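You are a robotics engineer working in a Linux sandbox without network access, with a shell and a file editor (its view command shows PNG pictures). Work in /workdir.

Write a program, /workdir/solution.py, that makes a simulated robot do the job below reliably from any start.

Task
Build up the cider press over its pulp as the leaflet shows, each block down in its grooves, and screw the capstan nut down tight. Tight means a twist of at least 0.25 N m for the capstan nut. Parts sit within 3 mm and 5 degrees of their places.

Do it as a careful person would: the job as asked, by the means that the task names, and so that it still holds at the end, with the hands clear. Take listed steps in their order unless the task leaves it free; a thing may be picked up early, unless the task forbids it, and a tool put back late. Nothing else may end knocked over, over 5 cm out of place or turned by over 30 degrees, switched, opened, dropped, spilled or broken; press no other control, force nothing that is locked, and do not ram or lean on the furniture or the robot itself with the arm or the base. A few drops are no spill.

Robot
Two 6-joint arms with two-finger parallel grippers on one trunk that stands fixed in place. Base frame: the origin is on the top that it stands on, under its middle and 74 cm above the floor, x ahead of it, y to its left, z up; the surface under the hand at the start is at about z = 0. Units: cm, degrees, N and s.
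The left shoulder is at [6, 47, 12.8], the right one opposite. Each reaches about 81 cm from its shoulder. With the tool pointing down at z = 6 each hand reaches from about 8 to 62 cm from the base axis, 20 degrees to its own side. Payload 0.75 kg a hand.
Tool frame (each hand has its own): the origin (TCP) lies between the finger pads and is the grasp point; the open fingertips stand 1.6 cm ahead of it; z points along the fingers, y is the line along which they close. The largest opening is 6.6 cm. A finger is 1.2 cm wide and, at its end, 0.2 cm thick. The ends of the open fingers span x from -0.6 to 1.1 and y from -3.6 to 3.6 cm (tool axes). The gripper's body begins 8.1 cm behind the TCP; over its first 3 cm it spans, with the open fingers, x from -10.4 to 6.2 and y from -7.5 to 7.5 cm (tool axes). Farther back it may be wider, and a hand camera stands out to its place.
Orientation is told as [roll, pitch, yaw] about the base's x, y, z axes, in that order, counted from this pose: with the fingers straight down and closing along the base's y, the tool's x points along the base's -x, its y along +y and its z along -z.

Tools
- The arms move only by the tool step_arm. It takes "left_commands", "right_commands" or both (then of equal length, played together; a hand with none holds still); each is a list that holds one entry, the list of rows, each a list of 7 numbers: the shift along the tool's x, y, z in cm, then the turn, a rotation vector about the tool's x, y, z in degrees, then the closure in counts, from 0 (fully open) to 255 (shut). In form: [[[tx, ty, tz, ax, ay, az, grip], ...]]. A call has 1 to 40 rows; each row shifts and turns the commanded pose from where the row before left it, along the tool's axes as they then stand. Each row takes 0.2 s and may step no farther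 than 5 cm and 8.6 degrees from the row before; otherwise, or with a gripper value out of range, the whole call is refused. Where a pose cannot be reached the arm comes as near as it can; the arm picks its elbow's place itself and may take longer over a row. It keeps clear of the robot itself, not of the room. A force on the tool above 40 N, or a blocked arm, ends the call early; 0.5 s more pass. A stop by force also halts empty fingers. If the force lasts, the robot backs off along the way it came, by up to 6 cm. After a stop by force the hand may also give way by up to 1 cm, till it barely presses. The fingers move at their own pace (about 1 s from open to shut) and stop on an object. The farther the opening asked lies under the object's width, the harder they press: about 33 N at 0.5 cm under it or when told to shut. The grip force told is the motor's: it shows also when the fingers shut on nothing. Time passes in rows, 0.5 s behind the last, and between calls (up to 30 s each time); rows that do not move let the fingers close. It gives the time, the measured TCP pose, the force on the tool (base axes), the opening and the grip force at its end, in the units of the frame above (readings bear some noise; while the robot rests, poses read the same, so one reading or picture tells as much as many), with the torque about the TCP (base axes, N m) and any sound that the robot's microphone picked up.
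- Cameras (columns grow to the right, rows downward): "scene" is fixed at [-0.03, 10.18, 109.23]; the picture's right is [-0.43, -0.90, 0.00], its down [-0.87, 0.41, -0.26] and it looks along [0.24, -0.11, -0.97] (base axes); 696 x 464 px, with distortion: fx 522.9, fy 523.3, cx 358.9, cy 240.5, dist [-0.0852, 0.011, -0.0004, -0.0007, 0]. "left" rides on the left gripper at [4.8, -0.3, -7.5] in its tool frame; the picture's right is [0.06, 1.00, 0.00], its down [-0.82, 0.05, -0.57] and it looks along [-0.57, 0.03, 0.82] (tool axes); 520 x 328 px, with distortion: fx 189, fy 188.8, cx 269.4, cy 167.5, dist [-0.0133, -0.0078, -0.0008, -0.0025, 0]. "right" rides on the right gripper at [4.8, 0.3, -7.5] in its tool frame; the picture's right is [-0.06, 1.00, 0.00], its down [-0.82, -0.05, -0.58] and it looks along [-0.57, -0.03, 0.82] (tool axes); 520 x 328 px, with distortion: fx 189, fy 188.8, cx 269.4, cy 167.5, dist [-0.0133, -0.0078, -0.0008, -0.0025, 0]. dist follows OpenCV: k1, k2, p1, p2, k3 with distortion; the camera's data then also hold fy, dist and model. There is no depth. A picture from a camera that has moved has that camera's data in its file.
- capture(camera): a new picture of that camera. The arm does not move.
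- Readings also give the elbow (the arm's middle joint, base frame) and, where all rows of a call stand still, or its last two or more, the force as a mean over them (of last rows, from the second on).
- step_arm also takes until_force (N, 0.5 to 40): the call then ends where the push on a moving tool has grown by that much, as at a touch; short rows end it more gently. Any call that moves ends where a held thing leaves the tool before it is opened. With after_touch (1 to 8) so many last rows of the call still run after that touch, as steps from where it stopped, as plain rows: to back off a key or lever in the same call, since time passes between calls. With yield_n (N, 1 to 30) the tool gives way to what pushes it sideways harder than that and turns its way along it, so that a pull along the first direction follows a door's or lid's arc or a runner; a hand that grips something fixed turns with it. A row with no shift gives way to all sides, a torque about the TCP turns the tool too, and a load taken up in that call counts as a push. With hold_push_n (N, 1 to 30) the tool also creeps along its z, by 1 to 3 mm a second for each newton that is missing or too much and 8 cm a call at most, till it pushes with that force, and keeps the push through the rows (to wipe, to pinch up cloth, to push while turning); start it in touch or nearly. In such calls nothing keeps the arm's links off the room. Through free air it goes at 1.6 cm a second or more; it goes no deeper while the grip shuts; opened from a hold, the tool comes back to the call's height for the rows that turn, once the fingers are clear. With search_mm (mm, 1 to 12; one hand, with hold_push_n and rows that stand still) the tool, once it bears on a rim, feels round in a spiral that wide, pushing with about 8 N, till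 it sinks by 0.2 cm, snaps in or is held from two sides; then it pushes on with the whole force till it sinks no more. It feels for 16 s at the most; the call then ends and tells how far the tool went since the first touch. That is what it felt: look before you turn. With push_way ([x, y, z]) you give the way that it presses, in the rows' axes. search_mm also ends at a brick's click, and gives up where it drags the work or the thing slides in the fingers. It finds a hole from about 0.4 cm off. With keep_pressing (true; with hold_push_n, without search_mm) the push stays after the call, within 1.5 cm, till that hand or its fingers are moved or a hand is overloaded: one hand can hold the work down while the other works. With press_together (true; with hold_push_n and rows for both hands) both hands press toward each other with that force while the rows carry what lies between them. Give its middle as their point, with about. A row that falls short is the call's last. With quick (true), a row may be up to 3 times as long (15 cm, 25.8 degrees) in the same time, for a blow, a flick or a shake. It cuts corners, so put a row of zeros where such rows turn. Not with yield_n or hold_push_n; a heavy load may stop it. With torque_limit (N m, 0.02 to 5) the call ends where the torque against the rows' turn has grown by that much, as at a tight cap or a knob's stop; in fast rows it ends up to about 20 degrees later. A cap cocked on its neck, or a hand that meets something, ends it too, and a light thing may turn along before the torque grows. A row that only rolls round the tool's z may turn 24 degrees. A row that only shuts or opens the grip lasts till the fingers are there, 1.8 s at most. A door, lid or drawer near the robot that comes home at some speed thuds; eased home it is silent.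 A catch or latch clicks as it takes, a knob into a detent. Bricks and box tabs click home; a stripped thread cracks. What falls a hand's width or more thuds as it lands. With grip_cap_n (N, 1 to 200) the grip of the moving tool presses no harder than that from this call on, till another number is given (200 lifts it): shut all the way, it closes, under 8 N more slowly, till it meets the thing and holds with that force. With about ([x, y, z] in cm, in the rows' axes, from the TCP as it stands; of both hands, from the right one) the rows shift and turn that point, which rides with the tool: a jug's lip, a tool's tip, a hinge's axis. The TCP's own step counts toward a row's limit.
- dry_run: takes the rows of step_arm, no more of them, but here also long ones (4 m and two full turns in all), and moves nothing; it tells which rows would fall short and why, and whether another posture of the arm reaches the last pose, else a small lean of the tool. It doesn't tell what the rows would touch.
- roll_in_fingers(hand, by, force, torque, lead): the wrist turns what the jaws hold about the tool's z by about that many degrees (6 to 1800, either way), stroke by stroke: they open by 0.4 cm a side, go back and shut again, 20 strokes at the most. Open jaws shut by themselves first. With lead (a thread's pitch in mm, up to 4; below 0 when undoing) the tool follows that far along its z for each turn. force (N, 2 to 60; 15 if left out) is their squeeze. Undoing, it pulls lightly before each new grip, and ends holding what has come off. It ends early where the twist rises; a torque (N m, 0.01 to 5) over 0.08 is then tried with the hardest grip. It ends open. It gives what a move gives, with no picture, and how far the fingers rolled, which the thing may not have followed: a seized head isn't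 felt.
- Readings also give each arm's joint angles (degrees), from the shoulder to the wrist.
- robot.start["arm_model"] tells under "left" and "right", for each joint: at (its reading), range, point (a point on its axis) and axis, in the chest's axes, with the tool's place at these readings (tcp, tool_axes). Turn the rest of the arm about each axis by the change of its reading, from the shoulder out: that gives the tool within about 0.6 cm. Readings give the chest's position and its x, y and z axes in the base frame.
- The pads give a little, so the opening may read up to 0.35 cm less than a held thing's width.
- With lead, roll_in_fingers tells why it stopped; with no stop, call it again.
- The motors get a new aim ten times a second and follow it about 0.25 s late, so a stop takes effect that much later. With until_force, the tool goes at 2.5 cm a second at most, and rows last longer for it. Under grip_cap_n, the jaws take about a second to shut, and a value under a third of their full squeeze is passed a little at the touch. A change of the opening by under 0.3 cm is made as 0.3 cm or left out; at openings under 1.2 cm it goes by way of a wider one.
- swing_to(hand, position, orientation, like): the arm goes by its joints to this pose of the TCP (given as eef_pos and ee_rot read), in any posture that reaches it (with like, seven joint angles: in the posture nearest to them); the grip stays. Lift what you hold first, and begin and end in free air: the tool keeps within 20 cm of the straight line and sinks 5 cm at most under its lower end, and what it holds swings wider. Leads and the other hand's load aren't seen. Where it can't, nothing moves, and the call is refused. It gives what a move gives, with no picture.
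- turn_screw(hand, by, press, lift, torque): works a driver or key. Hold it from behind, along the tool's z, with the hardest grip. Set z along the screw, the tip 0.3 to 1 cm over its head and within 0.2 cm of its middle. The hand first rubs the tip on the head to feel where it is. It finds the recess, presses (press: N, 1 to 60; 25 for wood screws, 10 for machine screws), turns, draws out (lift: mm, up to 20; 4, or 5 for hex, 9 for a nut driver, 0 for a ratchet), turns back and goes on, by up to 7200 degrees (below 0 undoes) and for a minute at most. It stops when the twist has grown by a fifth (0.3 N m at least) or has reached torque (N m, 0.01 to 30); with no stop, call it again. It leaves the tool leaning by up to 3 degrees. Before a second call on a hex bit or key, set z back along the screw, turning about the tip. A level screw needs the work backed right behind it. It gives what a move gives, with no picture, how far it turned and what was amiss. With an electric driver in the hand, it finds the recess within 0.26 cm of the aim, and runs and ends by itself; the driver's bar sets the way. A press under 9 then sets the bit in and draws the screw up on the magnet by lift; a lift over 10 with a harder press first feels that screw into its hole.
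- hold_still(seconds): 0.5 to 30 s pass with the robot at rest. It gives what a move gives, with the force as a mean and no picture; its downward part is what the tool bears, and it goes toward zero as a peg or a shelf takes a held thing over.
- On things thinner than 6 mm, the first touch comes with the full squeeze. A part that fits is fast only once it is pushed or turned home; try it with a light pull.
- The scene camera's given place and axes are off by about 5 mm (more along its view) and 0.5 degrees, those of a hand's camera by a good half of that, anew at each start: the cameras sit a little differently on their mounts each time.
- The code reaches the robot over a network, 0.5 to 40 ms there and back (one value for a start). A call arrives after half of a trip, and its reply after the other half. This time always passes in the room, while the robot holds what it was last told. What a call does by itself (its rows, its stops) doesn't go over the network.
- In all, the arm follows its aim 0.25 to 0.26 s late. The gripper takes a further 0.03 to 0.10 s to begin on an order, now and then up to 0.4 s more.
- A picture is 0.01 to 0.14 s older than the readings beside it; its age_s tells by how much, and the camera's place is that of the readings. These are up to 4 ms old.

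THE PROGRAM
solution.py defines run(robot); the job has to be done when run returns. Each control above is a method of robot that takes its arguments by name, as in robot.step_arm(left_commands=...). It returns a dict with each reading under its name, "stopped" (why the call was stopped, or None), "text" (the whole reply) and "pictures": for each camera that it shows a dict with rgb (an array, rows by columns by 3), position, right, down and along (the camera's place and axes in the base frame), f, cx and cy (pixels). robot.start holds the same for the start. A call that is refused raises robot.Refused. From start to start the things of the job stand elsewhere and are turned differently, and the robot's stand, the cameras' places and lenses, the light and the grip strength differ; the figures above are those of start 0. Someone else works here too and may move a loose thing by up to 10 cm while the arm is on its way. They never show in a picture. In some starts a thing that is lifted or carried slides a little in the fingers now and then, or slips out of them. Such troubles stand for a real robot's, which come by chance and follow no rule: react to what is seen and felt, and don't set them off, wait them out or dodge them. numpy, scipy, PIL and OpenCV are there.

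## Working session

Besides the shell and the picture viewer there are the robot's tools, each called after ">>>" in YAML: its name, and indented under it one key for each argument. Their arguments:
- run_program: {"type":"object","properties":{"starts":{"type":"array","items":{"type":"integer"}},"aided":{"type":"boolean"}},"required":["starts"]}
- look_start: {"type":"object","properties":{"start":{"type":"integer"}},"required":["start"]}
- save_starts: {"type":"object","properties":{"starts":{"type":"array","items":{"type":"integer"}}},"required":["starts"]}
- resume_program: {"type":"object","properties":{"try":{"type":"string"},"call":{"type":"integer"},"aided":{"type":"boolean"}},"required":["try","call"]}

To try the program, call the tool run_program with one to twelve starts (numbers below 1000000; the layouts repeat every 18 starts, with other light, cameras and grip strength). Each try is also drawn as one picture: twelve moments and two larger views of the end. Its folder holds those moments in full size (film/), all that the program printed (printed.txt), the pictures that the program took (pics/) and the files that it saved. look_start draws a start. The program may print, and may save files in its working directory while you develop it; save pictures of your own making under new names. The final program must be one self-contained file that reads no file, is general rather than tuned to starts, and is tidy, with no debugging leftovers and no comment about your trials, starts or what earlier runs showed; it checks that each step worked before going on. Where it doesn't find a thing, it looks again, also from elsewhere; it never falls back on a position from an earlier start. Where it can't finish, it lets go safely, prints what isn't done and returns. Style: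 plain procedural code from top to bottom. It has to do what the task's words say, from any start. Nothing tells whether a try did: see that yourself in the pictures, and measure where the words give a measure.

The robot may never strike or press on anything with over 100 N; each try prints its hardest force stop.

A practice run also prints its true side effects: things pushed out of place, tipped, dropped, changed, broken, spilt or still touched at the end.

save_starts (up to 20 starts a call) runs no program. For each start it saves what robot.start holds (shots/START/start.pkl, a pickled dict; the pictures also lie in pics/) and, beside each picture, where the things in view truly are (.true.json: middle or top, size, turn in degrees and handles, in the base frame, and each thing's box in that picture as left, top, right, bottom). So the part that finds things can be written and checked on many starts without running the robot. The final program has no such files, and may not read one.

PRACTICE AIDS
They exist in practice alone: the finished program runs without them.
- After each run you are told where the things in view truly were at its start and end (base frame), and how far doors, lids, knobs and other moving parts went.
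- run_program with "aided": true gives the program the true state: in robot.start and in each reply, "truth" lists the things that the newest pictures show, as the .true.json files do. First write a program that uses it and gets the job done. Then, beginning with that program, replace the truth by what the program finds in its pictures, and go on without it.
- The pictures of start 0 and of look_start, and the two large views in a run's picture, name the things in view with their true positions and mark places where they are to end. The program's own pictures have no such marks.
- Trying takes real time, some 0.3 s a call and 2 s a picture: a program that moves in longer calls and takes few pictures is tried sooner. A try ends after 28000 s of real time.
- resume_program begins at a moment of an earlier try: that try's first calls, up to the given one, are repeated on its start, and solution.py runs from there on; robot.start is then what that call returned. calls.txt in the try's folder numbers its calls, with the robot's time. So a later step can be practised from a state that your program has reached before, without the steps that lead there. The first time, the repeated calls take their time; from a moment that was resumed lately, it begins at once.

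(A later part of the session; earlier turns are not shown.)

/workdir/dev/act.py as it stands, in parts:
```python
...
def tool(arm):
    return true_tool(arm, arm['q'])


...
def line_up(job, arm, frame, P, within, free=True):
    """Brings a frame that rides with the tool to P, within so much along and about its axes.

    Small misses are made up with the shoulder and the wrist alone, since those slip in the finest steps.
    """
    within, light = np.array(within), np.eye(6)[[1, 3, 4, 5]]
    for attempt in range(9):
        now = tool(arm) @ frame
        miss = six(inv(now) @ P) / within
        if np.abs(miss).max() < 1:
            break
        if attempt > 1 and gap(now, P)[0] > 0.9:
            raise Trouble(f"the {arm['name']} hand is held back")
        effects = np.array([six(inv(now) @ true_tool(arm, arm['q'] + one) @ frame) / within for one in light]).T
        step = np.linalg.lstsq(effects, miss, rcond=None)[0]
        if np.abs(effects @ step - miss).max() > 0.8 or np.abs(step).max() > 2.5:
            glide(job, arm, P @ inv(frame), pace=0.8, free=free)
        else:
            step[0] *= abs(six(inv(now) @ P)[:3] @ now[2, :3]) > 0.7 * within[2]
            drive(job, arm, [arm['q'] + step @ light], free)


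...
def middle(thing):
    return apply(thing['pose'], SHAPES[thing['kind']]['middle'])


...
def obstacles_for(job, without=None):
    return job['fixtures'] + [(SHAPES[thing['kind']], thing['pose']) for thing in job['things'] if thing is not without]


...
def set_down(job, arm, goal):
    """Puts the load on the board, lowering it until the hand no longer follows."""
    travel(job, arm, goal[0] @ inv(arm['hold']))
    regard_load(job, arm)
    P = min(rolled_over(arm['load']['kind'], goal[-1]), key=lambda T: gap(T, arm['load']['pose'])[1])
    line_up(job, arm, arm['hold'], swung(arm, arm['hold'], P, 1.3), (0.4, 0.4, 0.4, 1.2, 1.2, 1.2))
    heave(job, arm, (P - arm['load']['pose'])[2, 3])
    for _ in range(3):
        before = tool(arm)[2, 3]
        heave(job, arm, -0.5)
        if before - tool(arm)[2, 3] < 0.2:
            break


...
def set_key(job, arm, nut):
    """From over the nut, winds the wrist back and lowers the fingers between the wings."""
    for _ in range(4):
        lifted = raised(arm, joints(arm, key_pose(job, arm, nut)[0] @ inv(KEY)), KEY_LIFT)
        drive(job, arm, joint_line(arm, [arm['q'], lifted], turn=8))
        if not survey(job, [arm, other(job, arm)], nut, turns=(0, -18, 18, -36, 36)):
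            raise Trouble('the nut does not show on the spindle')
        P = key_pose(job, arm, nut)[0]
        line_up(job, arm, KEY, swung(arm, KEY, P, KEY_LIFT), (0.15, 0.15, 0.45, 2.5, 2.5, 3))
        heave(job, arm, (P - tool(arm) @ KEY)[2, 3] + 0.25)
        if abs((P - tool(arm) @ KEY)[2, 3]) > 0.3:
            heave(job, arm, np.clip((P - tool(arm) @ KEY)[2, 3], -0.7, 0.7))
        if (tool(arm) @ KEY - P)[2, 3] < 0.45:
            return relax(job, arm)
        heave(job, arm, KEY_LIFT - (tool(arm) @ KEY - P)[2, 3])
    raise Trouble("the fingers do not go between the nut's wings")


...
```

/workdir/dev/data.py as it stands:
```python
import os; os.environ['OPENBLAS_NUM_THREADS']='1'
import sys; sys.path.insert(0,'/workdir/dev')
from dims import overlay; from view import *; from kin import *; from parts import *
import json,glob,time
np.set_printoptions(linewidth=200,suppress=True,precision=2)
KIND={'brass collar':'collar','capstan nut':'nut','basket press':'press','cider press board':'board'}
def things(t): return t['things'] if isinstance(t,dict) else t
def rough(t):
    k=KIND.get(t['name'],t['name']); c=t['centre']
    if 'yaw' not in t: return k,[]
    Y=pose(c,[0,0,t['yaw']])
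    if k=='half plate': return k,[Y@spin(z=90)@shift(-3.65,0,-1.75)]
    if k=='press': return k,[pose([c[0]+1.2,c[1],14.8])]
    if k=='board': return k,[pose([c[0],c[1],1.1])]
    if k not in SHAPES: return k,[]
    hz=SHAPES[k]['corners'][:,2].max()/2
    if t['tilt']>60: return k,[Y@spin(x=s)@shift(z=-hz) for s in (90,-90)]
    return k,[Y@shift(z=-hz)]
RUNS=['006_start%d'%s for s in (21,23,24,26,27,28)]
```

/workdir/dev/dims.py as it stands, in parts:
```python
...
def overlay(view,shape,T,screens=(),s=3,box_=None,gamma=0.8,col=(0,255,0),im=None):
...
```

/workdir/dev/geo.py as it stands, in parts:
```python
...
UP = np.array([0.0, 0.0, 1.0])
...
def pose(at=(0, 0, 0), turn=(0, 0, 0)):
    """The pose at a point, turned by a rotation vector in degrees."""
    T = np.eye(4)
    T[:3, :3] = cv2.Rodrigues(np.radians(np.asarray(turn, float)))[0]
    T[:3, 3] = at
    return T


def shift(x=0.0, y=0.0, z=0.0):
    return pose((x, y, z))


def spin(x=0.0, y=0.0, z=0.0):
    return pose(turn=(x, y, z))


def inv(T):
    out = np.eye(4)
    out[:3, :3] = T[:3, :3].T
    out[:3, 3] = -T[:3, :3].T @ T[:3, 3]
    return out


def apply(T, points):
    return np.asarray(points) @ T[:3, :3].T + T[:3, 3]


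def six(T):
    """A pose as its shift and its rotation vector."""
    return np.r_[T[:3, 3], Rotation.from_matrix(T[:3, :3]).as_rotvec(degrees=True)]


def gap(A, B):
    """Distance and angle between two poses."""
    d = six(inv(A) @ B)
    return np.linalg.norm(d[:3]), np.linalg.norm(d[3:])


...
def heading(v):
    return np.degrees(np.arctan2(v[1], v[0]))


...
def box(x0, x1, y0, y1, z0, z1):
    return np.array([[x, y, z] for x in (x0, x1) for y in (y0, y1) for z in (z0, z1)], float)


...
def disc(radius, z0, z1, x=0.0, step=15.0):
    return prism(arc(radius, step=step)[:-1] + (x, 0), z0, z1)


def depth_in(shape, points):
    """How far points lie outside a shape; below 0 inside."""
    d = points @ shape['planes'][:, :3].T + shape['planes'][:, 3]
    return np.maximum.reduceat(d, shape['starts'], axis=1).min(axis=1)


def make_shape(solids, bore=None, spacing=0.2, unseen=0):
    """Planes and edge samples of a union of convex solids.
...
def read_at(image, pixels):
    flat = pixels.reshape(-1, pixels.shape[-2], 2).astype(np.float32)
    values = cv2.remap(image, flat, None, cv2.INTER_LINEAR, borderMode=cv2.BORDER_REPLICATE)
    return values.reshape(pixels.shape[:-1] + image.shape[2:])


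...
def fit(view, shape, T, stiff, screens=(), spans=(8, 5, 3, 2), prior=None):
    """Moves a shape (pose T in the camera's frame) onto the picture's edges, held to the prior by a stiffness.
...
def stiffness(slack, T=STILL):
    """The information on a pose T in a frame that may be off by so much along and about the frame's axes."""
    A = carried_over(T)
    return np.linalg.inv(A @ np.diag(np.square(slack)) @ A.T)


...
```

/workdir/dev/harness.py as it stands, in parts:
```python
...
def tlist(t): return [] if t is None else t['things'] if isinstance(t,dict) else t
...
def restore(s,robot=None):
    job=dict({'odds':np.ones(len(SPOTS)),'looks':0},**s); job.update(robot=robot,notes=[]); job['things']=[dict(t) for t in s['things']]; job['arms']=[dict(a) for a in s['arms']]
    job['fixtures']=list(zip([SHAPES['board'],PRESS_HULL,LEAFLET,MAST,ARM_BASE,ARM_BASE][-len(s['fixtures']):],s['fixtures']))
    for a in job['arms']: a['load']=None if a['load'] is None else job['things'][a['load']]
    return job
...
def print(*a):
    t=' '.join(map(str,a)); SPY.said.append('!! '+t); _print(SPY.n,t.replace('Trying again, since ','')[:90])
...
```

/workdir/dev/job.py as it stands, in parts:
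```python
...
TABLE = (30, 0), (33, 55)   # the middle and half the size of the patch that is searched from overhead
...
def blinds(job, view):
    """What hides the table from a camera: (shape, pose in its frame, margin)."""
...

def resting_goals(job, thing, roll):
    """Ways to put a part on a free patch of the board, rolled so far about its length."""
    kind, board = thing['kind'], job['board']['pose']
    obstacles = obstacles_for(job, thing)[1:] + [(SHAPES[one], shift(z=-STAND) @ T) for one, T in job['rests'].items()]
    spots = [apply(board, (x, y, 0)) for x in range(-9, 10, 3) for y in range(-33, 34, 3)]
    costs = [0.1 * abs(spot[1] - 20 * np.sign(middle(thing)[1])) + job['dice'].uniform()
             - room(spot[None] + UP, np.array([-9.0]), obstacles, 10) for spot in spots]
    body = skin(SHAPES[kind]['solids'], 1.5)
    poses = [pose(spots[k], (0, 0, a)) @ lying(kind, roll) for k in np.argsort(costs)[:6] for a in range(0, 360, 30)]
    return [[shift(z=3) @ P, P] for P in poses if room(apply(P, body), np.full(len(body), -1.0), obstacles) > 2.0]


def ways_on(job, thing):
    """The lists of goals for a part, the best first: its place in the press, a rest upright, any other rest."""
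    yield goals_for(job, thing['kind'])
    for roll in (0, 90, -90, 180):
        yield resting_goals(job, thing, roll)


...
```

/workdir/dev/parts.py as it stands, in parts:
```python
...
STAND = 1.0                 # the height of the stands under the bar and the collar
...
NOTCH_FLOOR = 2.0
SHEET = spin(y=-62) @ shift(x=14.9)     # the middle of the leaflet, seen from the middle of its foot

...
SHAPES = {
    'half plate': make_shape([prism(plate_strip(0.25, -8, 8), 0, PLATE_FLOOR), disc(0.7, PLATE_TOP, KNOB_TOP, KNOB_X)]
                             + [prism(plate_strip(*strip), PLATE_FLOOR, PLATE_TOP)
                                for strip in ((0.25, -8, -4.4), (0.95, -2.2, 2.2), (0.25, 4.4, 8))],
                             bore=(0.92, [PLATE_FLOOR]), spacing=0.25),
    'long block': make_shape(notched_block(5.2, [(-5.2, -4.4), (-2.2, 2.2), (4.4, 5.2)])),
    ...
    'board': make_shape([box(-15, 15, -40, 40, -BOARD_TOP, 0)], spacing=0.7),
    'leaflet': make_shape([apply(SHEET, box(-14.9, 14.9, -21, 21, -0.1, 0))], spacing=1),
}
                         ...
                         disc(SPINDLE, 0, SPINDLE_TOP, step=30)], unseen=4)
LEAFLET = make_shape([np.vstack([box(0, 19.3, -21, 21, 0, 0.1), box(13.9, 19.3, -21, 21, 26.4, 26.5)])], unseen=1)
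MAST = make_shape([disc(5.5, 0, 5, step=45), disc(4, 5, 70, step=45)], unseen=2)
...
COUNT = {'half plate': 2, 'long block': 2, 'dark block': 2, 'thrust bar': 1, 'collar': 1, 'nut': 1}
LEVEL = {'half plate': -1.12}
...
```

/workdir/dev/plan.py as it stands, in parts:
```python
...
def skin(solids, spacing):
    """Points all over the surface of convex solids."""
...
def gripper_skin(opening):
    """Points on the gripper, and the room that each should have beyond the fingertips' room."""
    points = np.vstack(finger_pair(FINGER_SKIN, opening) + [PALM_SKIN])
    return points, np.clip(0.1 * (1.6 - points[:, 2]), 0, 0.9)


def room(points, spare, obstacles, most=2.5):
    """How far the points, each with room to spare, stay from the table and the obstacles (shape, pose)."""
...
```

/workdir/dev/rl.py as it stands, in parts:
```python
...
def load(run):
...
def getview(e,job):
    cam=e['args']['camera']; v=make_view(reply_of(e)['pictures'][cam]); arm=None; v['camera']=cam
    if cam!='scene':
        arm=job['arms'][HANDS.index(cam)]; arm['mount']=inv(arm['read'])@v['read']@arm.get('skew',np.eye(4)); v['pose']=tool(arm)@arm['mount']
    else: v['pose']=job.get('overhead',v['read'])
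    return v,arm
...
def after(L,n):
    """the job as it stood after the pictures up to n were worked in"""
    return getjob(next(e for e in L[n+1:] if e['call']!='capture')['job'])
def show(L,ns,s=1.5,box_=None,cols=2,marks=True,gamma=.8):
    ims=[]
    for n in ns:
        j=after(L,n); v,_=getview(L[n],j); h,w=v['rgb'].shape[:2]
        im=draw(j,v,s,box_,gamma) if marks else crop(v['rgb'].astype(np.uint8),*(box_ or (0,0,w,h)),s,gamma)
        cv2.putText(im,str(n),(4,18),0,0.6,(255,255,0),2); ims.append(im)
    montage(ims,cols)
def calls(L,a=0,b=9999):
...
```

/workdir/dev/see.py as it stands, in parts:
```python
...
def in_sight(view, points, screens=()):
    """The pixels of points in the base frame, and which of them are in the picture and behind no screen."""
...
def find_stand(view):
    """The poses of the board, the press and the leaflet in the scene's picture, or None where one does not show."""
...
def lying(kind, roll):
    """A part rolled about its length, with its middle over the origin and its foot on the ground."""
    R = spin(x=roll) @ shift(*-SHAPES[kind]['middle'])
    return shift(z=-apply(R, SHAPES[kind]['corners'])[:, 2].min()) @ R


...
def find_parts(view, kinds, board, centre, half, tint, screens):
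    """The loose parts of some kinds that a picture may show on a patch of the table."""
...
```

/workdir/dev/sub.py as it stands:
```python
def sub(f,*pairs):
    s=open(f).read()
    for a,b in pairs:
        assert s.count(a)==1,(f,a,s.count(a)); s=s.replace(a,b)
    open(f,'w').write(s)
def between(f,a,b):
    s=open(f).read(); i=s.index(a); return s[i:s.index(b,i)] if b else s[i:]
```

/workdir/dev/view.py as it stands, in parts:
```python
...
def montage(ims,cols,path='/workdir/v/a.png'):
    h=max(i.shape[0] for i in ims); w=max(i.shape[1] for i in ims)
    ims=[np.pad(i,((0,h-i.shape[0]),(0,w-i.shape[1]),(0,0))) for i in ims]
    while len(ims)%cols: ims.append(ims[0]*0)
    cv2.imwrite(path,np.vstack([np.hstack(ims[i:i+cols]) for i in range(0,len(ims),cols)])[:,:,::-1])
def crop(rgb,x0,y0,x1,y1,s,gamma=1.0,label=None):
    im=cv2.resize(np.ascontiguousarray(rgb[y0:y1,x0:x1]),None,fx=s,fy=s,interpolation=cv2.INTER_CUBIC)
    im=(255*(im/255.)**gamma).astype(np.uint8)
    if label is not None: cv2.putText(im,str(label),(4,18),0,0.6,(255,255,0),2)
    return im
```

```bash
cd /workdir/dev; export OPENBLAS_NUM_THREADS=1; python3 - <<'E'
from rl import *
L=load('022:9'); calls(L,8,18); calls(L,30,40)
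for n in (16,18,22,27):
    j=restore(L[n+1]['job']); a=j['arms'][1]; pts,sp=gripper_skin(a['opening']); W=apply(tool(a),pts)
    print(n,a['q'].round(),[(k,round(depth_in(s,apply(inv(T),W)).min(),2),pts[depth_in(s,apply(inv(T),W)).argmin()].round(1).tolist()) for k,(s,T) in zip(('board','press','leaf'),j['fixtures'])],'table',W[:,2].min().round(2))
print(j['fixtures'][2][1].round(2))
show(L,[3,19,25,30],s=1.3)
E
```

```text
8 60.7 _run/approach/travel r8 p[52.81, -20.57, 8.55] F[4 1 3] op5.2 
9  _run/approach/look_about right
10 71.0 _run/take/line_up r7 p[52.94, -18.88, 5.56] F[-9 -6 12] op5.11 
11 71.9 _run/take/line_up r2 p[52.99, -18.86, 5.54] F[-11  -5  13] op5.08 
12 72.9 _run/take/line_up r2 p[53.1, -18.83, 5.52] F[-12  -5  16] op5.06 
13 73.8 _run/take/line_up r2 p[53.1, -18.82, 5.52] F[-8 -4 17] op5.08 
14 74.8 _run/take/line_up r2 p[53.11, -18.82, 5.52] F[-9 -4 18] op5.08 
15 75.8 _run/take/line_up r2 p[53.12, -18.82, 5.5] F[-12  -5  20] op5.08 
16 76.7 _run/take/line_up r2 p[53.0, -18.81, 5.32] F[-11  -4  20] op5.08 
17 77.7 _run/take/line_up r2 p[53.01, -18.81, 5.22] F[-10  -6  23] op5.01 
18 78.6 _run/take/line_up r2 p[53.02, -18.8, 5.22] F[-15  -7  24] op5.04 
30  _run/approach/look_about right
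31 131.6 _run/take/line_up r7 p[52.53, -18.86, 5.01] F[-5 -2  3] op3.91 
32  _run/take/look right
33 133.4 _run/take/line_up r4 p[53.06, -17.6, 3.27] F[-4 -2  3] op3.91 
34 134.3 _run/take/line_up r2 p[52.69, -17.68, 3.13] F[-5 -2 -2] op3.91 
35 135.3 _run/take/set_grip r1 p[52.69, -17.68, 3.13] F[0 0 1] op2.51 
36 137.0 _run/glide r6 p[52.58, -17.69, 7.05] F[ 1  1 -7] op2.51 
37  _run/regard_load/look right
38 153.5 _run/pass_over/travel r28 p[20.33, 9.55, 15.37] F[2 1 4] op2.51 
39  _run/pass_over/look right
40 161.6 _run/pass_over/travel l34 p[20.74, 20.31, 15.14] F[ 5 -4  0] op4.6 
16 [  14.   50.   71.   63.   64. -111.] [('board', np.float64(1.98), [1.0, 2.5, 1.6]), ('press', np.float64(13.84), [-0.2, 2.8, 1.6]), ('leaf', np.float64(1.11), [1.8, -4.0, -1.4])] table 3.07
18 [  14.   50.   71.   62.   64. -111.] [('board', np.float64(1.87), [1.0, 2.8, 1.6]), ('press', np.float64(13.88), [-0.2, 2.8, 1.6]), ('leaf', np.float64(1.06), [1.8, -4.0, -1.4])] table 2.97
22 [  14.   53.   72.   65.   60. -114.] [('board', np.float64(-0.01), [1.7, 3.7, -0.8]), ('press', np.float64(13.74), [-0.2, 2.8, 1.6]), ('leaf', np.float64(-0.12), [1.5, -3.5, -0.2])] table 0.09
27 [  15.   49.   73.   62.   61. -110.] [('board', np.float64(1.28), [1.0, 2.0, 1.6]), ('press', np.float64(13.87), [-0.2, 2.3, 1.6]), ('leaf', np.float64(1.5), [2.1, -3.8, -2.2])] table 2.37
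[[ 1.   -0.05 -0.   55.21]
 [ 0.05  1.   -0.    0.79]
 [ 0.    0.    1.    0.01]
 [ 0.    0.    0.    1.  ]]
```

View /workdir/v/a.png

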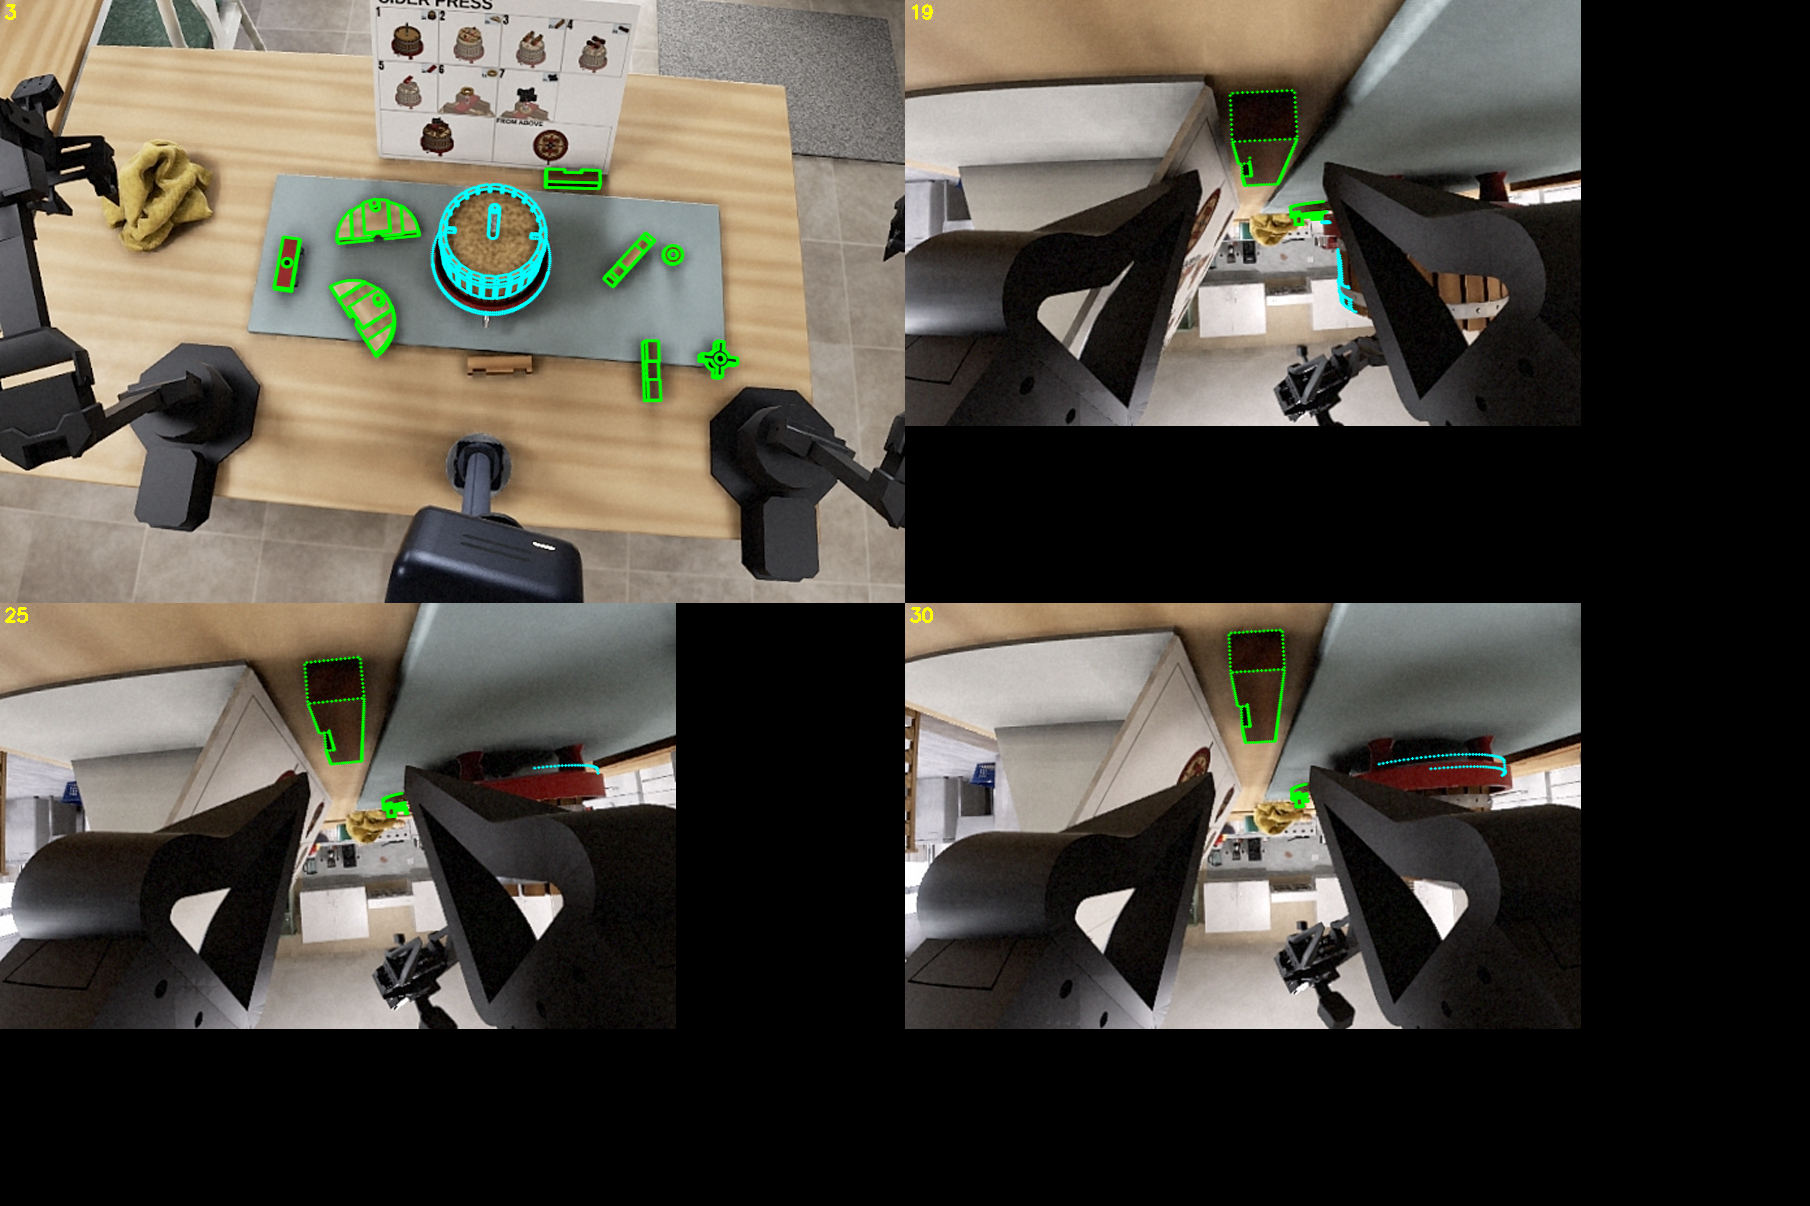

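```bash
cd /workdir/dev; export OPENBLAS_NUM_THREADS=1; cat > l1.py <<'E'
from rl import *
ims=[]
for d in sorted(glob.glob('/workdir/runs/02[0-9]*')):
    L=load(os.path.basename(d)); e=next((e for e in L if e['call']=='capture' and e['args']['camera']=='scene'),None)
    j=after(L,e['n']); T=j['fixtures'][2][1]
    tr=[t for x in L[:e['n']+1] for t in tlist(x['reply'].get('truth')) if 'leaflet' in t['name']]
    v,_=getview(e,j); st=find_stand(v); sh=fit(v,SHAPES['leaflet'],inv(v['pose'])@st[2],stiffness([.01]*6),[],(2,))
    print(os.path.basename(d),'est',apply(T,(9.65,0,0)).round(1),round(heading(T[:3,0]),1),'now',apply(st[2],(9.65,0,0)).round(1),round(heading(st[2][:3,0]),1),'share %.2f'%sh[1],'true',[(t['centre'],t['yaw']+90,t['size']) for t in tr[-1:]])
    if d.endswith(('022_start9','022_start3')): ims.append(overlay(v,SHAPES['leaflet'],inv(v['pose'])@st[2],[],s=2.2,box_=(130,0,560,230),col=(0,255,0)))
montage(ims,2)
E
python3 l1.py
```

```text
020_start0 est [64.3  3.9  0. ] 1.7 now [64.3  3.9  0. ] 1.6 share 0.57 true [([62.9, 3.4, 13.3], 2.0, [42.0, 19.3, 26.5])]
020_start1 est [63.8 10.2  0. ] 1.5 now [63.8 10.5  0. ] 1.4 share 0.43 true [([62.9, 10.4, 13.3], -1.0, [42.0, 19.3, 26.5])]
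020_start13 est [64.7 -3.3  0. ] 3.9 now [64.2 -3.   0. ] 2.3 share 0.64 true [([64.2, -2.5, 13.3], 2.0, [42.0, 19.3, 26.5])]
020_start4 est [63.6 -1.9  0. ] -6.4 now [63.4 -1.8  0. ] -6.7 share 0.67 true [([63.2, -2.0, 13.3], -7.0, [42.0, 19.3, 26.5])]
021_start38 est [63.8 11.2  0. ] 0.9 now [63.6 11.3  0. ] 0.9 share 0.51 true [([63.0, 10.9, 13.3], -2.0, [42.0, 19.3, 26.5])]
021_start39 est [63.3 10.8  0. ] 2.0 now [63.  10.7  0. ] 1.9 share 0.49 true [([62.2, 11.5, 13.3], 0.0, [42.0, 19.3, 26.5])]
021_start41 est [64.7  5.8  0. ] 2.1 now [64.9  6.1  0. ] 2.1 share 0.37 true []
021_start42 est [65.1  5.1  0. ] 0.2 now [65.6  5.1  0. ] -2.0 share 0.61 true [([63.4, 4.2, 13.3], -2.0, [42.0, 19.3, 26.5])]
021_start43 est [66.8  0.   0. ] 3.2 now [66.7  0.3  0. ] 2.3 share 0.44 true [([65.4, 0.8, 13.3], 1.0, [42.0, 19.3, 26.5])]
021_start45 est [64.9  1.5  0. ] 1.1 now [64.6  1.6  0. ] 1.1 share 0.41 true [([63.4, 1.5, 13.3], -1.0, [42.0, 19.3, 26.5])]
022_start14 est [65.3 -5.4  0. ] -2.7 now [64.8 -5.1  0. ] -3.2 share 0.52 true [([64.4, -5.5, 13.3], -3.0, [42.0, 19.3, 26.5])]
022_start3 est [62.2 11.9  0. ] 2.9 now [62.2 12.1  0. ] 2.3 share 0.52 true [([62.2, 11.5, 13.3], 0.0, [42.0, 19.3, 26.5])]
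022_start5 est [65.8  5.6  0. ] 3.2 now [65.9  5.6  0. ] 3.1 share 0.45 true []
022_start9 est [64.9  1.2  0. ] 2.6 now [64.3  1.4  0. ] 1.6 share 0.47 true [([63.4, 1.5, 13.3], -1.0, [42.0, 19.3, 26.5])]
```

View /workdir/v/a.png

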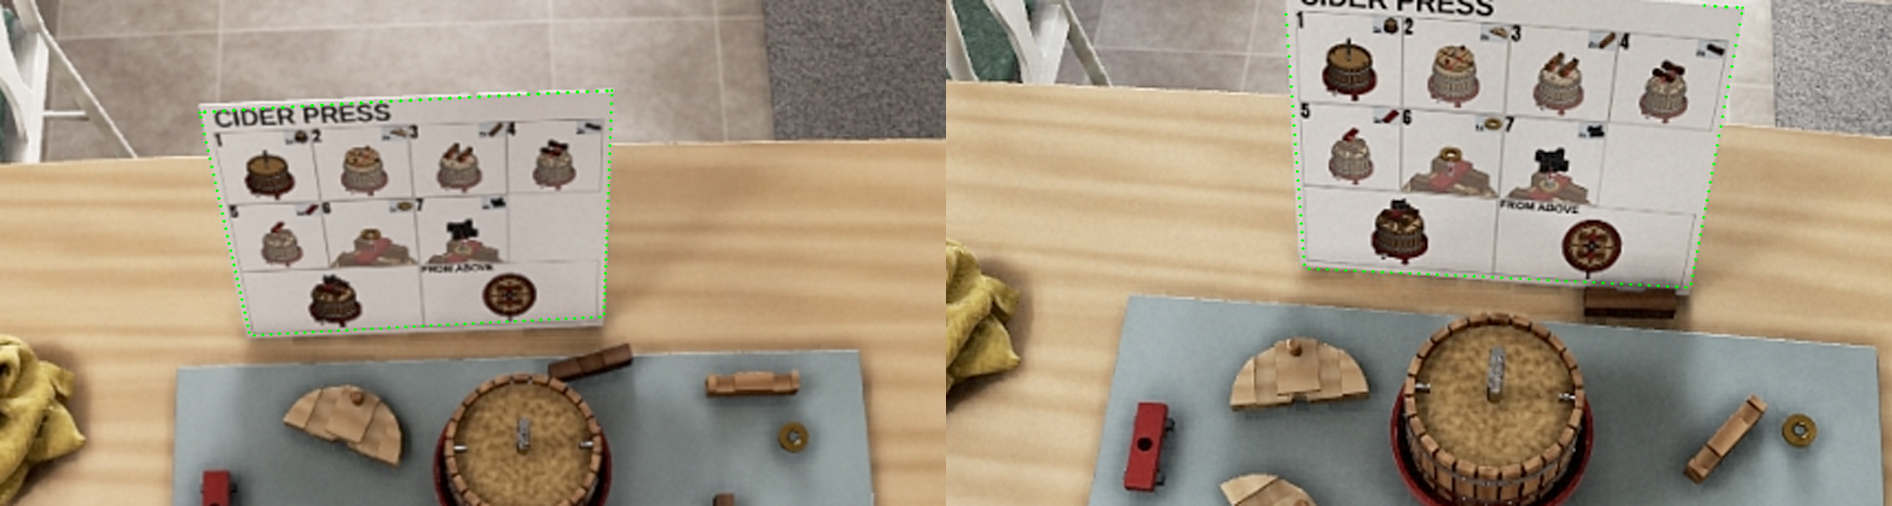

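```bash
cd /workdir/dev; export OPENBLAS_NUM_THREADS=1; cat > l2.py <<'E'
from rl import *
acc=[]
for d in sorted(glob.glob('/workdir/runs/02[0-9]*')):
    L=load(os.path.basename(d)); e=next((e for e in L if e['call']=='capture' and e['args']['camera']=='scene'),None)
    j=after(L,e['n']); tr=[t for x in L[:e['n']+1] for t in tlist(x['reply'].get('truth')) if 'leaflet' in t['name']]
    if not tr: continue
    t=tr[-1]; T=pose([*t['centre'][:2],0],[0,0,t['yaw']+90])@shift(-9.65)
    v,_=getview(e,j); find_stand(v)
    a,b=np.meshgrid(np.arange(23,-23,-.05),np.arange(17,-17,-.05)); P=apply(T@SHEET,np.dstack([b,a,0*a]))
    im=read_at(v['rgb'],in_sight(v,P)[0]); acc.append(im)
ims=[]
for im in (acc[2],acc[3],acc[-2],np.mean(acc,0)):
    im=im.astype(np.uint8).copy()
    for x in range(-15,16,5): cv2.line(im,(0,int((17-x)/.05)),(25,int((17-x)/.05)),(255,0,0)); cv2.putText(im,str(x),(28,int((17-x)/.05)+5),0,.5,(255,0,0))
    for y in range(-20,21,5): cv2.line(im,(int((23-y)/.05),0),(int((23-y)/.05),20),(255,0,0))
    cv2.rectangle(im,(40,42),(880,638),(0,255,0),1); ims.append(im)
montage(ims,2)
E
python3 l2.py
```

```text
(no output)
```

View /workdir/v/a.png

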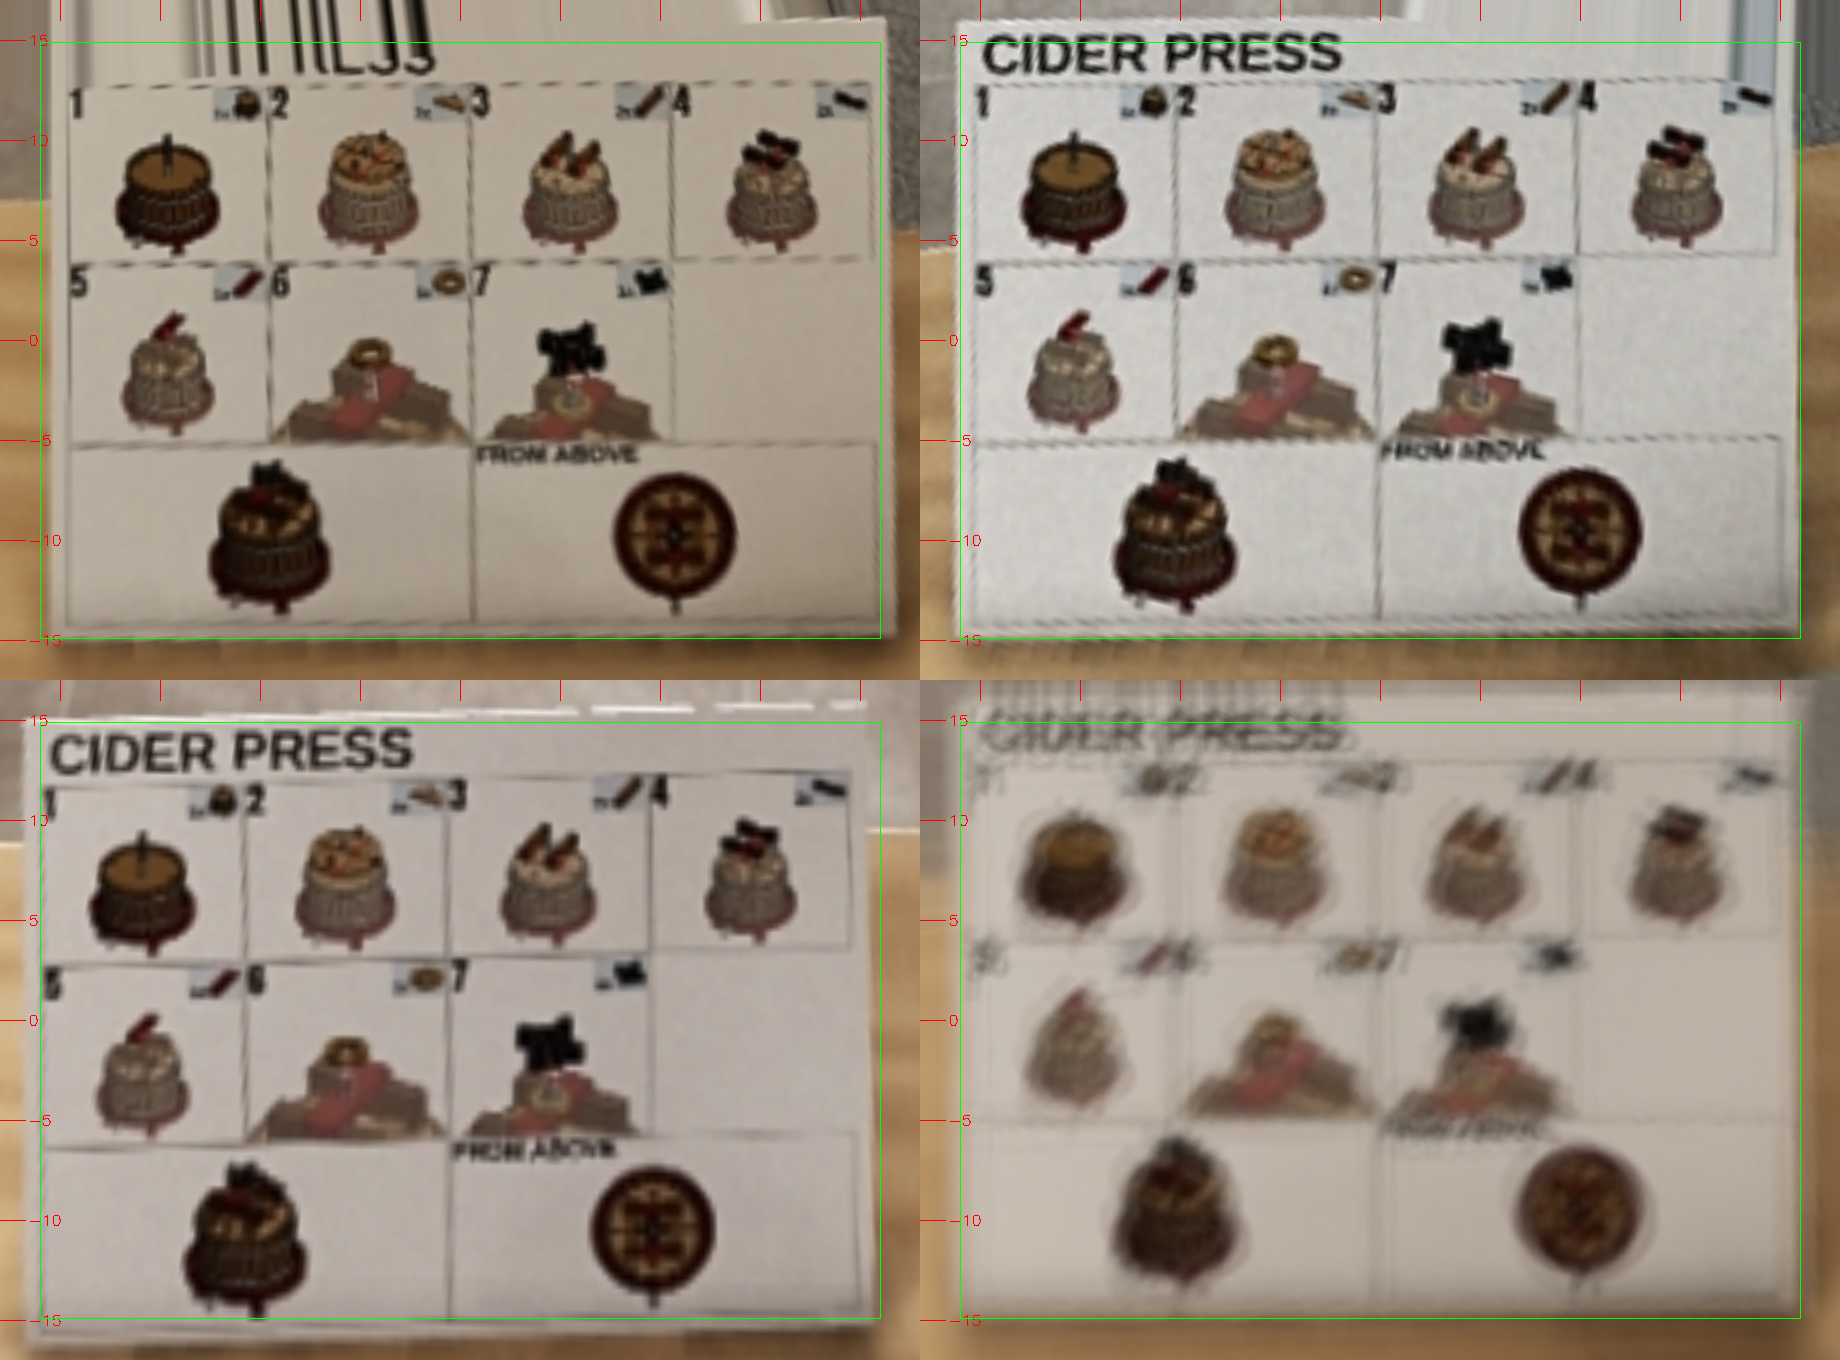

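```bash
cd /workdir/dev; export OPENBLAS_NUM_THREADS=1; python3 - <<'E'
from sub import *
sub('parts.py',("SHEET = spin(y=-62) @ shift(x=14.9) ","SHEET = shift(z=0.2) @ spin(y=-62) @ shift(x=14.85) "),
("""make_shape([apply(SHEET, box(-14.9, 14.9, -21, 21, -0.1, 0))], spacing=1),""",
"""make_shape([apply(SHEET, solid) for solid in (box(-14.85, 14.85, -21, 21, -0.6, 0), box(-14, -5.1, -20.2, 0, 0, 0.1),
                                                             box(3.8, 12.7, -20.2, 20.2, 0, 0.1), disc(3.05, 0, 0.1) - (9.7, 10.1, 0))], spacing=0.6),"""))
E
cat > l3.py <<'E'
from rl import *
ims=[]
for d in sorted(glob.glob('/workdir/runs/02[0-9]*')):
    L=load(os.path.basename(d)); e=next((e for e in L if e['call']=='capture' and e['args']['camera']=='scene'),None)
    j=after(L,e['n']); al=[t for x in L[:e['n']+1] for t in tlist(x['reply'].get('truth'))]
    tr=[t for t in al if 'leaflet' in t['name']]; pr=[rough(t)[1][0] for t in al if rough(t)[0]=='press']
    v,_=getview(e,j); v['pose']=v['read']; st=find_stand(v); sh=fit(v,SHAPES['leaflet'],inv(v['pose'])@st[2],stiffness([.01]*6),[],(2,))
    if tr:
        t=tr[-1]; T=pose([*t['centre'][:2],0],[0,0,t['yaw']+90])@shift(-9.65)
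        print(os.path.basename(d),'press err',six(inv(pr[0])@st[1]).round(1)[[0,1,5]],'leaf err rel',six(inv(inv(pr[0])@T)@inv(st[1])@st[2]).round(1)[[0,1,2,5]],'share %.2f'%sh[1])
    if d.endswith(('022_start9','022_start3')): ims.append(overlay(v,SHAPES['leaflet'],inv(v['pose'])@st[2],[],s=2.2,box_=(130,0,560,230),col=(0,255,0)))
montage(ims,2)
E
python3 l3.py
```

```text
020_start0 press err [-0.   0.1  0.1] leaf err rel [ 0.2  0.1  0.1 -0.1] share 0.46
020_start1 press err [0.2 0.1 0. ] leaf err rel [0.1 0.  0.1 0.6] share 0.45
020_start13 press err [-0.  -0.6  0. ] leaf err rel [ 0.1 -0.1  0.   0.4] share 0.49
020_start4 press err [0.2 0.1 0.1] leaf err rel [ 0.1 -0.1  0.   0.5] share 0.55
021_start38 press err [0.1 0.1 0.6] leaf err rel [ 0.2 -0.   0.   0.5] share 0.53
021_start39 press err [ 0.1 -0.4 -0.3] leaf err rel [ 0.2 -0.2  0.   0.5] share 0.53
021_start42 press err [0.8 0.4 0.4] leaf err rel [ 0.3  0.2  0.1 -0.1] share 0.48
021_start43 press err [ 0.6 -0.5  0. ] leaf err rel [0.2 0.1 0.1 0.3] share 0.46
021_start45 press err [ 0.6 -0.2 -0.3] leaf err rel [0.2 0.1 0.  0.5] share 0.51
022_start14 press err [ 0.4  0.2 -0. ] leaf err rel [0.3 0.  0.1 0.2] share 0.49
022_start3 press err [-0.7  0.1  0.8] leaf err rel [ 0.1 -0.1  0.   0.5] share 0.47
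022_start9 press err [ 0.5 -0.2  0.3] leaf err rel [ 0.2 -0.2  0.   0.9] share 0.50
```

```bash
cd /workdir/dev; export OPENBLAS_NUM_THREADS=1; python3 - <<'E'
from sub import *
sub('parts.py',("box(0, 19.3, -21, 21, 0, 0.1), box(13.9, 19.3, -21, 21, 26.4, 26.5)","box(-0.4, 19.3, -21, 21, 0, 0.1), box(13.5, 19.3, -21, 21, 26.4, 26.5)"))
sub('act.py',("if attempt > 1 and gap(now, P)[0] > 0.9:","if attempt > 1 and gap(now, P)[0] > (0.9 if attempt < 4 else 0.6):"),
("""    for _ in range(3):
        before = tool""","""    for _ in range(4):
        before = tool"""))
sub('job.py',(between('job.py','def resting_goals','def ways_on'),'''def resting_goals(job, thing, roll):
    """Ways to bring a part just over a free patch of the board, on either side, rolled so far about its length."""
    kind, board = thing['kind'], job['board']['pose']
    obstacles = obstacles_for(job, thing)[1:] + [(SHAPES[one], shift(z=-STAND) @ T) for one, T in job['rests'].items()]
    body, poses = skin(SHAPES[kind]['solids'], 1.5), []
    for side in np.array([1, -1]) * np.sign(middle(thing)[1] + 1e-6):
        spots = [apply(board, (x, side * y, 0.4)) for x in range(-9, 10, 3) for y in range(12, 34, 3)]
        spots.sort(key=lambda spot: job['dice'].uniform(0, 1.5) - room(spot[None] + UP, np.array([-9.0]), obstacles, 8))
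        poses += [pose(spot, (0, 0, a)) @ lying(kind, roll) for spot in spots[:4] for a in range(0, 360, 30)]
    return [[shift(z=3) @ P, P] for P in poses if room(apply(P, body), np.full(len(body), -1.0), obstacles) > 2.0]


'''))
E
cat > o1.py <<'E'
# first overhead picture of each run: misses and false finds
from rl import *
import job as J
for d in sorted(g for a in sys.argv[1:] for g in glob.glob('/workdir/runs/'+a.replace(':','_start')+'*')):
    L=load(os.path.basename(d)); e=next((e for e in L if e['call']=='capture' and e['args']['camera']=='scene'),None)
    j=after(L,e['n']); j['things']=[]; v,_=getview(e,j); t0=time.time()
    sc=blinds(j,v); fr=find_parts(v,list(LEVEL),j['board']['pose'],*TABLE,j['tint'],sc)
    tr=[(rough(t)[0],t) for t in tlist(e['reply'].get('truth')) if rough(t)[0] in LEVEL]; out=[]; used=[]
    for k,t in tr:
        m=[f for f in fr if f['kind']==k and np.linalg.norm(middle(f)[:2]-t['centre'][:2])<2.5]; used+=m
        b=max(m,key=lambda f:f['score'],default=None)
        out.append('%s%s'%(k[0],'%d'%(100*b['score']) if b and b['score']>.36 else '[%s %s]'%(b and round(b['score'],2),t['centre'])))
    false=[(f['kind'][0],round(float(f['score']),2),middle(f).round().tolist()) for f in fr if not any(f is u for u in used) and f['score']>.24]
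    print(os.path.basename(d),*out,'false',false,'%ds'%(time.time()-t0),flush=True)
E
python3 o1.py 020 021 022
```

```text
020_start0 h68 h53 l62 l51 d59 d60 t72 c62 n58 false [('d', 0.34, [22.0, -29.0, 2.0]), ('d', 0.31, [48.0, -31.0, 2.0]), ('c', 0.24, [40.0, 54.0, 1.0])] 17s
020_start1 h65 h55 l54 l56 d61 d47 t72 c64 n54 false [('d', 0.36, [26.0, -15.0, 2.0]), ('d', 0.46, [46.0, -24.0, 2.0])] 12s
020_start13 h61 h55 l60 l58 d64 d56 t71 c70 n59 false [('d', 0.41, [26.0, -14.0, 2.0]), ('d', 0.34, [44.0, -29.0, 2.0])] 12s
020_start4 h71 h61 l66 l59 d66 d57 t74 c72 n73 false [('d', 0.34, [43.0, -28.0, 2.0]), ('d', 0.37, [25.0, -21.0, 2.0])] 12s
021_start38 h62 h59 l70 l59 d68 d57 t77 c71 n47 false [('d', 0.39, [24.0, -14.0, 2.0]), ('d', 0.36, [47.0, -25.0, 2.0]), ('c', 0.32, [40.0, 53.0, 1.0])] 13s
021_start39 h65 h58 l62 l67 d67 d59 t75 c71 n66 false [('d', 0.43, [44.0, -26.0, 2.0]), ('c', 0.32, [41.0, 53.0, 1.0])] 12s
021_start41 h60 h58 l[None [17.6, -33.5, 1.3]] l48 d69 d58 t69 c46 n45 false [('l', 0.36, [45.0, -22.0, 2.0])] 12s
021_start42 h66 h57 l57 l42 d62 d53 t78 c60 n54 false [('l', 0.32, [26.0, -38.0, 2.0]), ('l', 0.25, [19.0, -10.0, 1.0]), ('d', 0.28, [25.0, -14.0, 2.0])] 11s
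021_start43 h70 h53 l40 l46 d65 d41 t76 c62 n61 false [('d', 0.32, [27.0, -16.0, 2.0]), ('d', 0.26, [29.0, -39.0, 2.0])] 12s
021_start45 h70 h61 l61 l65 d56 d58 t77 c66 n68 false [('d', 0.43, [37.0, -23.0, 2.0])] 11s
022_start14 h60 h54 l51 l53 d63 d47 t73 c66 n63 false [('l', 0.28, [15.0, 21.0, 1.0]), ('d', 0.38, [47.0, -27.0, 2.0])] 11s
022_start3 h71 h55 l51 l59 d60 d60 t76 c64 n63 false [('d', 0.37, [44.0, -26.0, 2.0])] 11s
022_start5 h60 h53 l52 l49 d71 d56 t[None [31.0, 35.0, 2.7]] c49 n52 false [('d', 0.33, [18.0, -34.0, 1.0])] 11s
022_start9 h61 h61 l[None [16.6, -2.1, 1.0]] l68 d67 d59 t76 c66 n65 false [('d', 0.4, [37.0, -23.0, 2.0])] 11s
```

```bash
cd /workdir/dev; export OPENBLAS_NUM_THREADS=1; cat > o2.py <<'E'
from rl import *
import see
ims=[]
for run,kind in (('021:41','long block'),('022:9','long block'),('022:5','thrust bar')):
    L=load(run); e=next((e for e in L if e['call']=='capture' and e['args']['camera']=='scene'),None)
    j=after(L,e['n']); j['things']=[]; v,_=getview(e,j); sc=blinds(j,v)
    COUNT[kind]+=5; fr=find_parts(v,[kind],j['board']['pose'],*TABLE,j['tint'],sc); COUNT[kind]-=5
    print(run,[(middle(f).round(1).tolist(),round(float(f['score']),2)) for f in fr])
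    c={'021:41':(17.6,-33.5,1),'022:9':(16.6,-2.1,1),'022:5':(31,35,2)}[run]; u,w=in_sight(v,np.array([c]))[0][0].astype(int)
    im=None
    for f in fr: im=overlay(v,SHAPES[kind],inv(v['pose'])@f['pose'],sc,s=5,box_=(u-60,w-50,u+60,w+50),im=im)
    ims.append(im if im is not None else crop(v['rgb'].astype(np.uint8),u-60,w-50,u+60,w+50,5,1))
montage(ims,3)
E
python3 o2.py
```

```text
021:41 [([17.4, -11.9, 1.3], 0.1), ([24.2, -41.6, 2.1], 0.23), ([44.8, -22.3, 2.5], 0.36), ([36.6, -39.7, 2.3], 0.49), ([13.4, -40.1, 1.0], 0.08), ([5.0, 34.7, 1.0], 0.08), ([6.1, -35.8, 1.0], 0.07), ([52.1, 20.9, 1.0], 0.08), ([36.6, 19.4, 2.1], 0.19)]
022:9 [([36.9, -23.3, 2.4], 0.68), ([18.2, -14.5, 1.0], 0.11), ([51.3, -13.6, 1.2], 0.12), ([14.2, -38.8, 0.9], 0.09), ([39.2, 18.5, 2.1], 0.14), ([38.5, 22.1, 2.1], 0.15), ([5.1, 34.9, 1.3], 0.09), ([51.3, 16.6, 0.8], 0.06), ([51.2, -6.0, 1.2], 0.17)]
022:5 [([18.2, -34.0, 1.1], 0.17), ([26.3, -43.9, 1.3], 0.22)]
```

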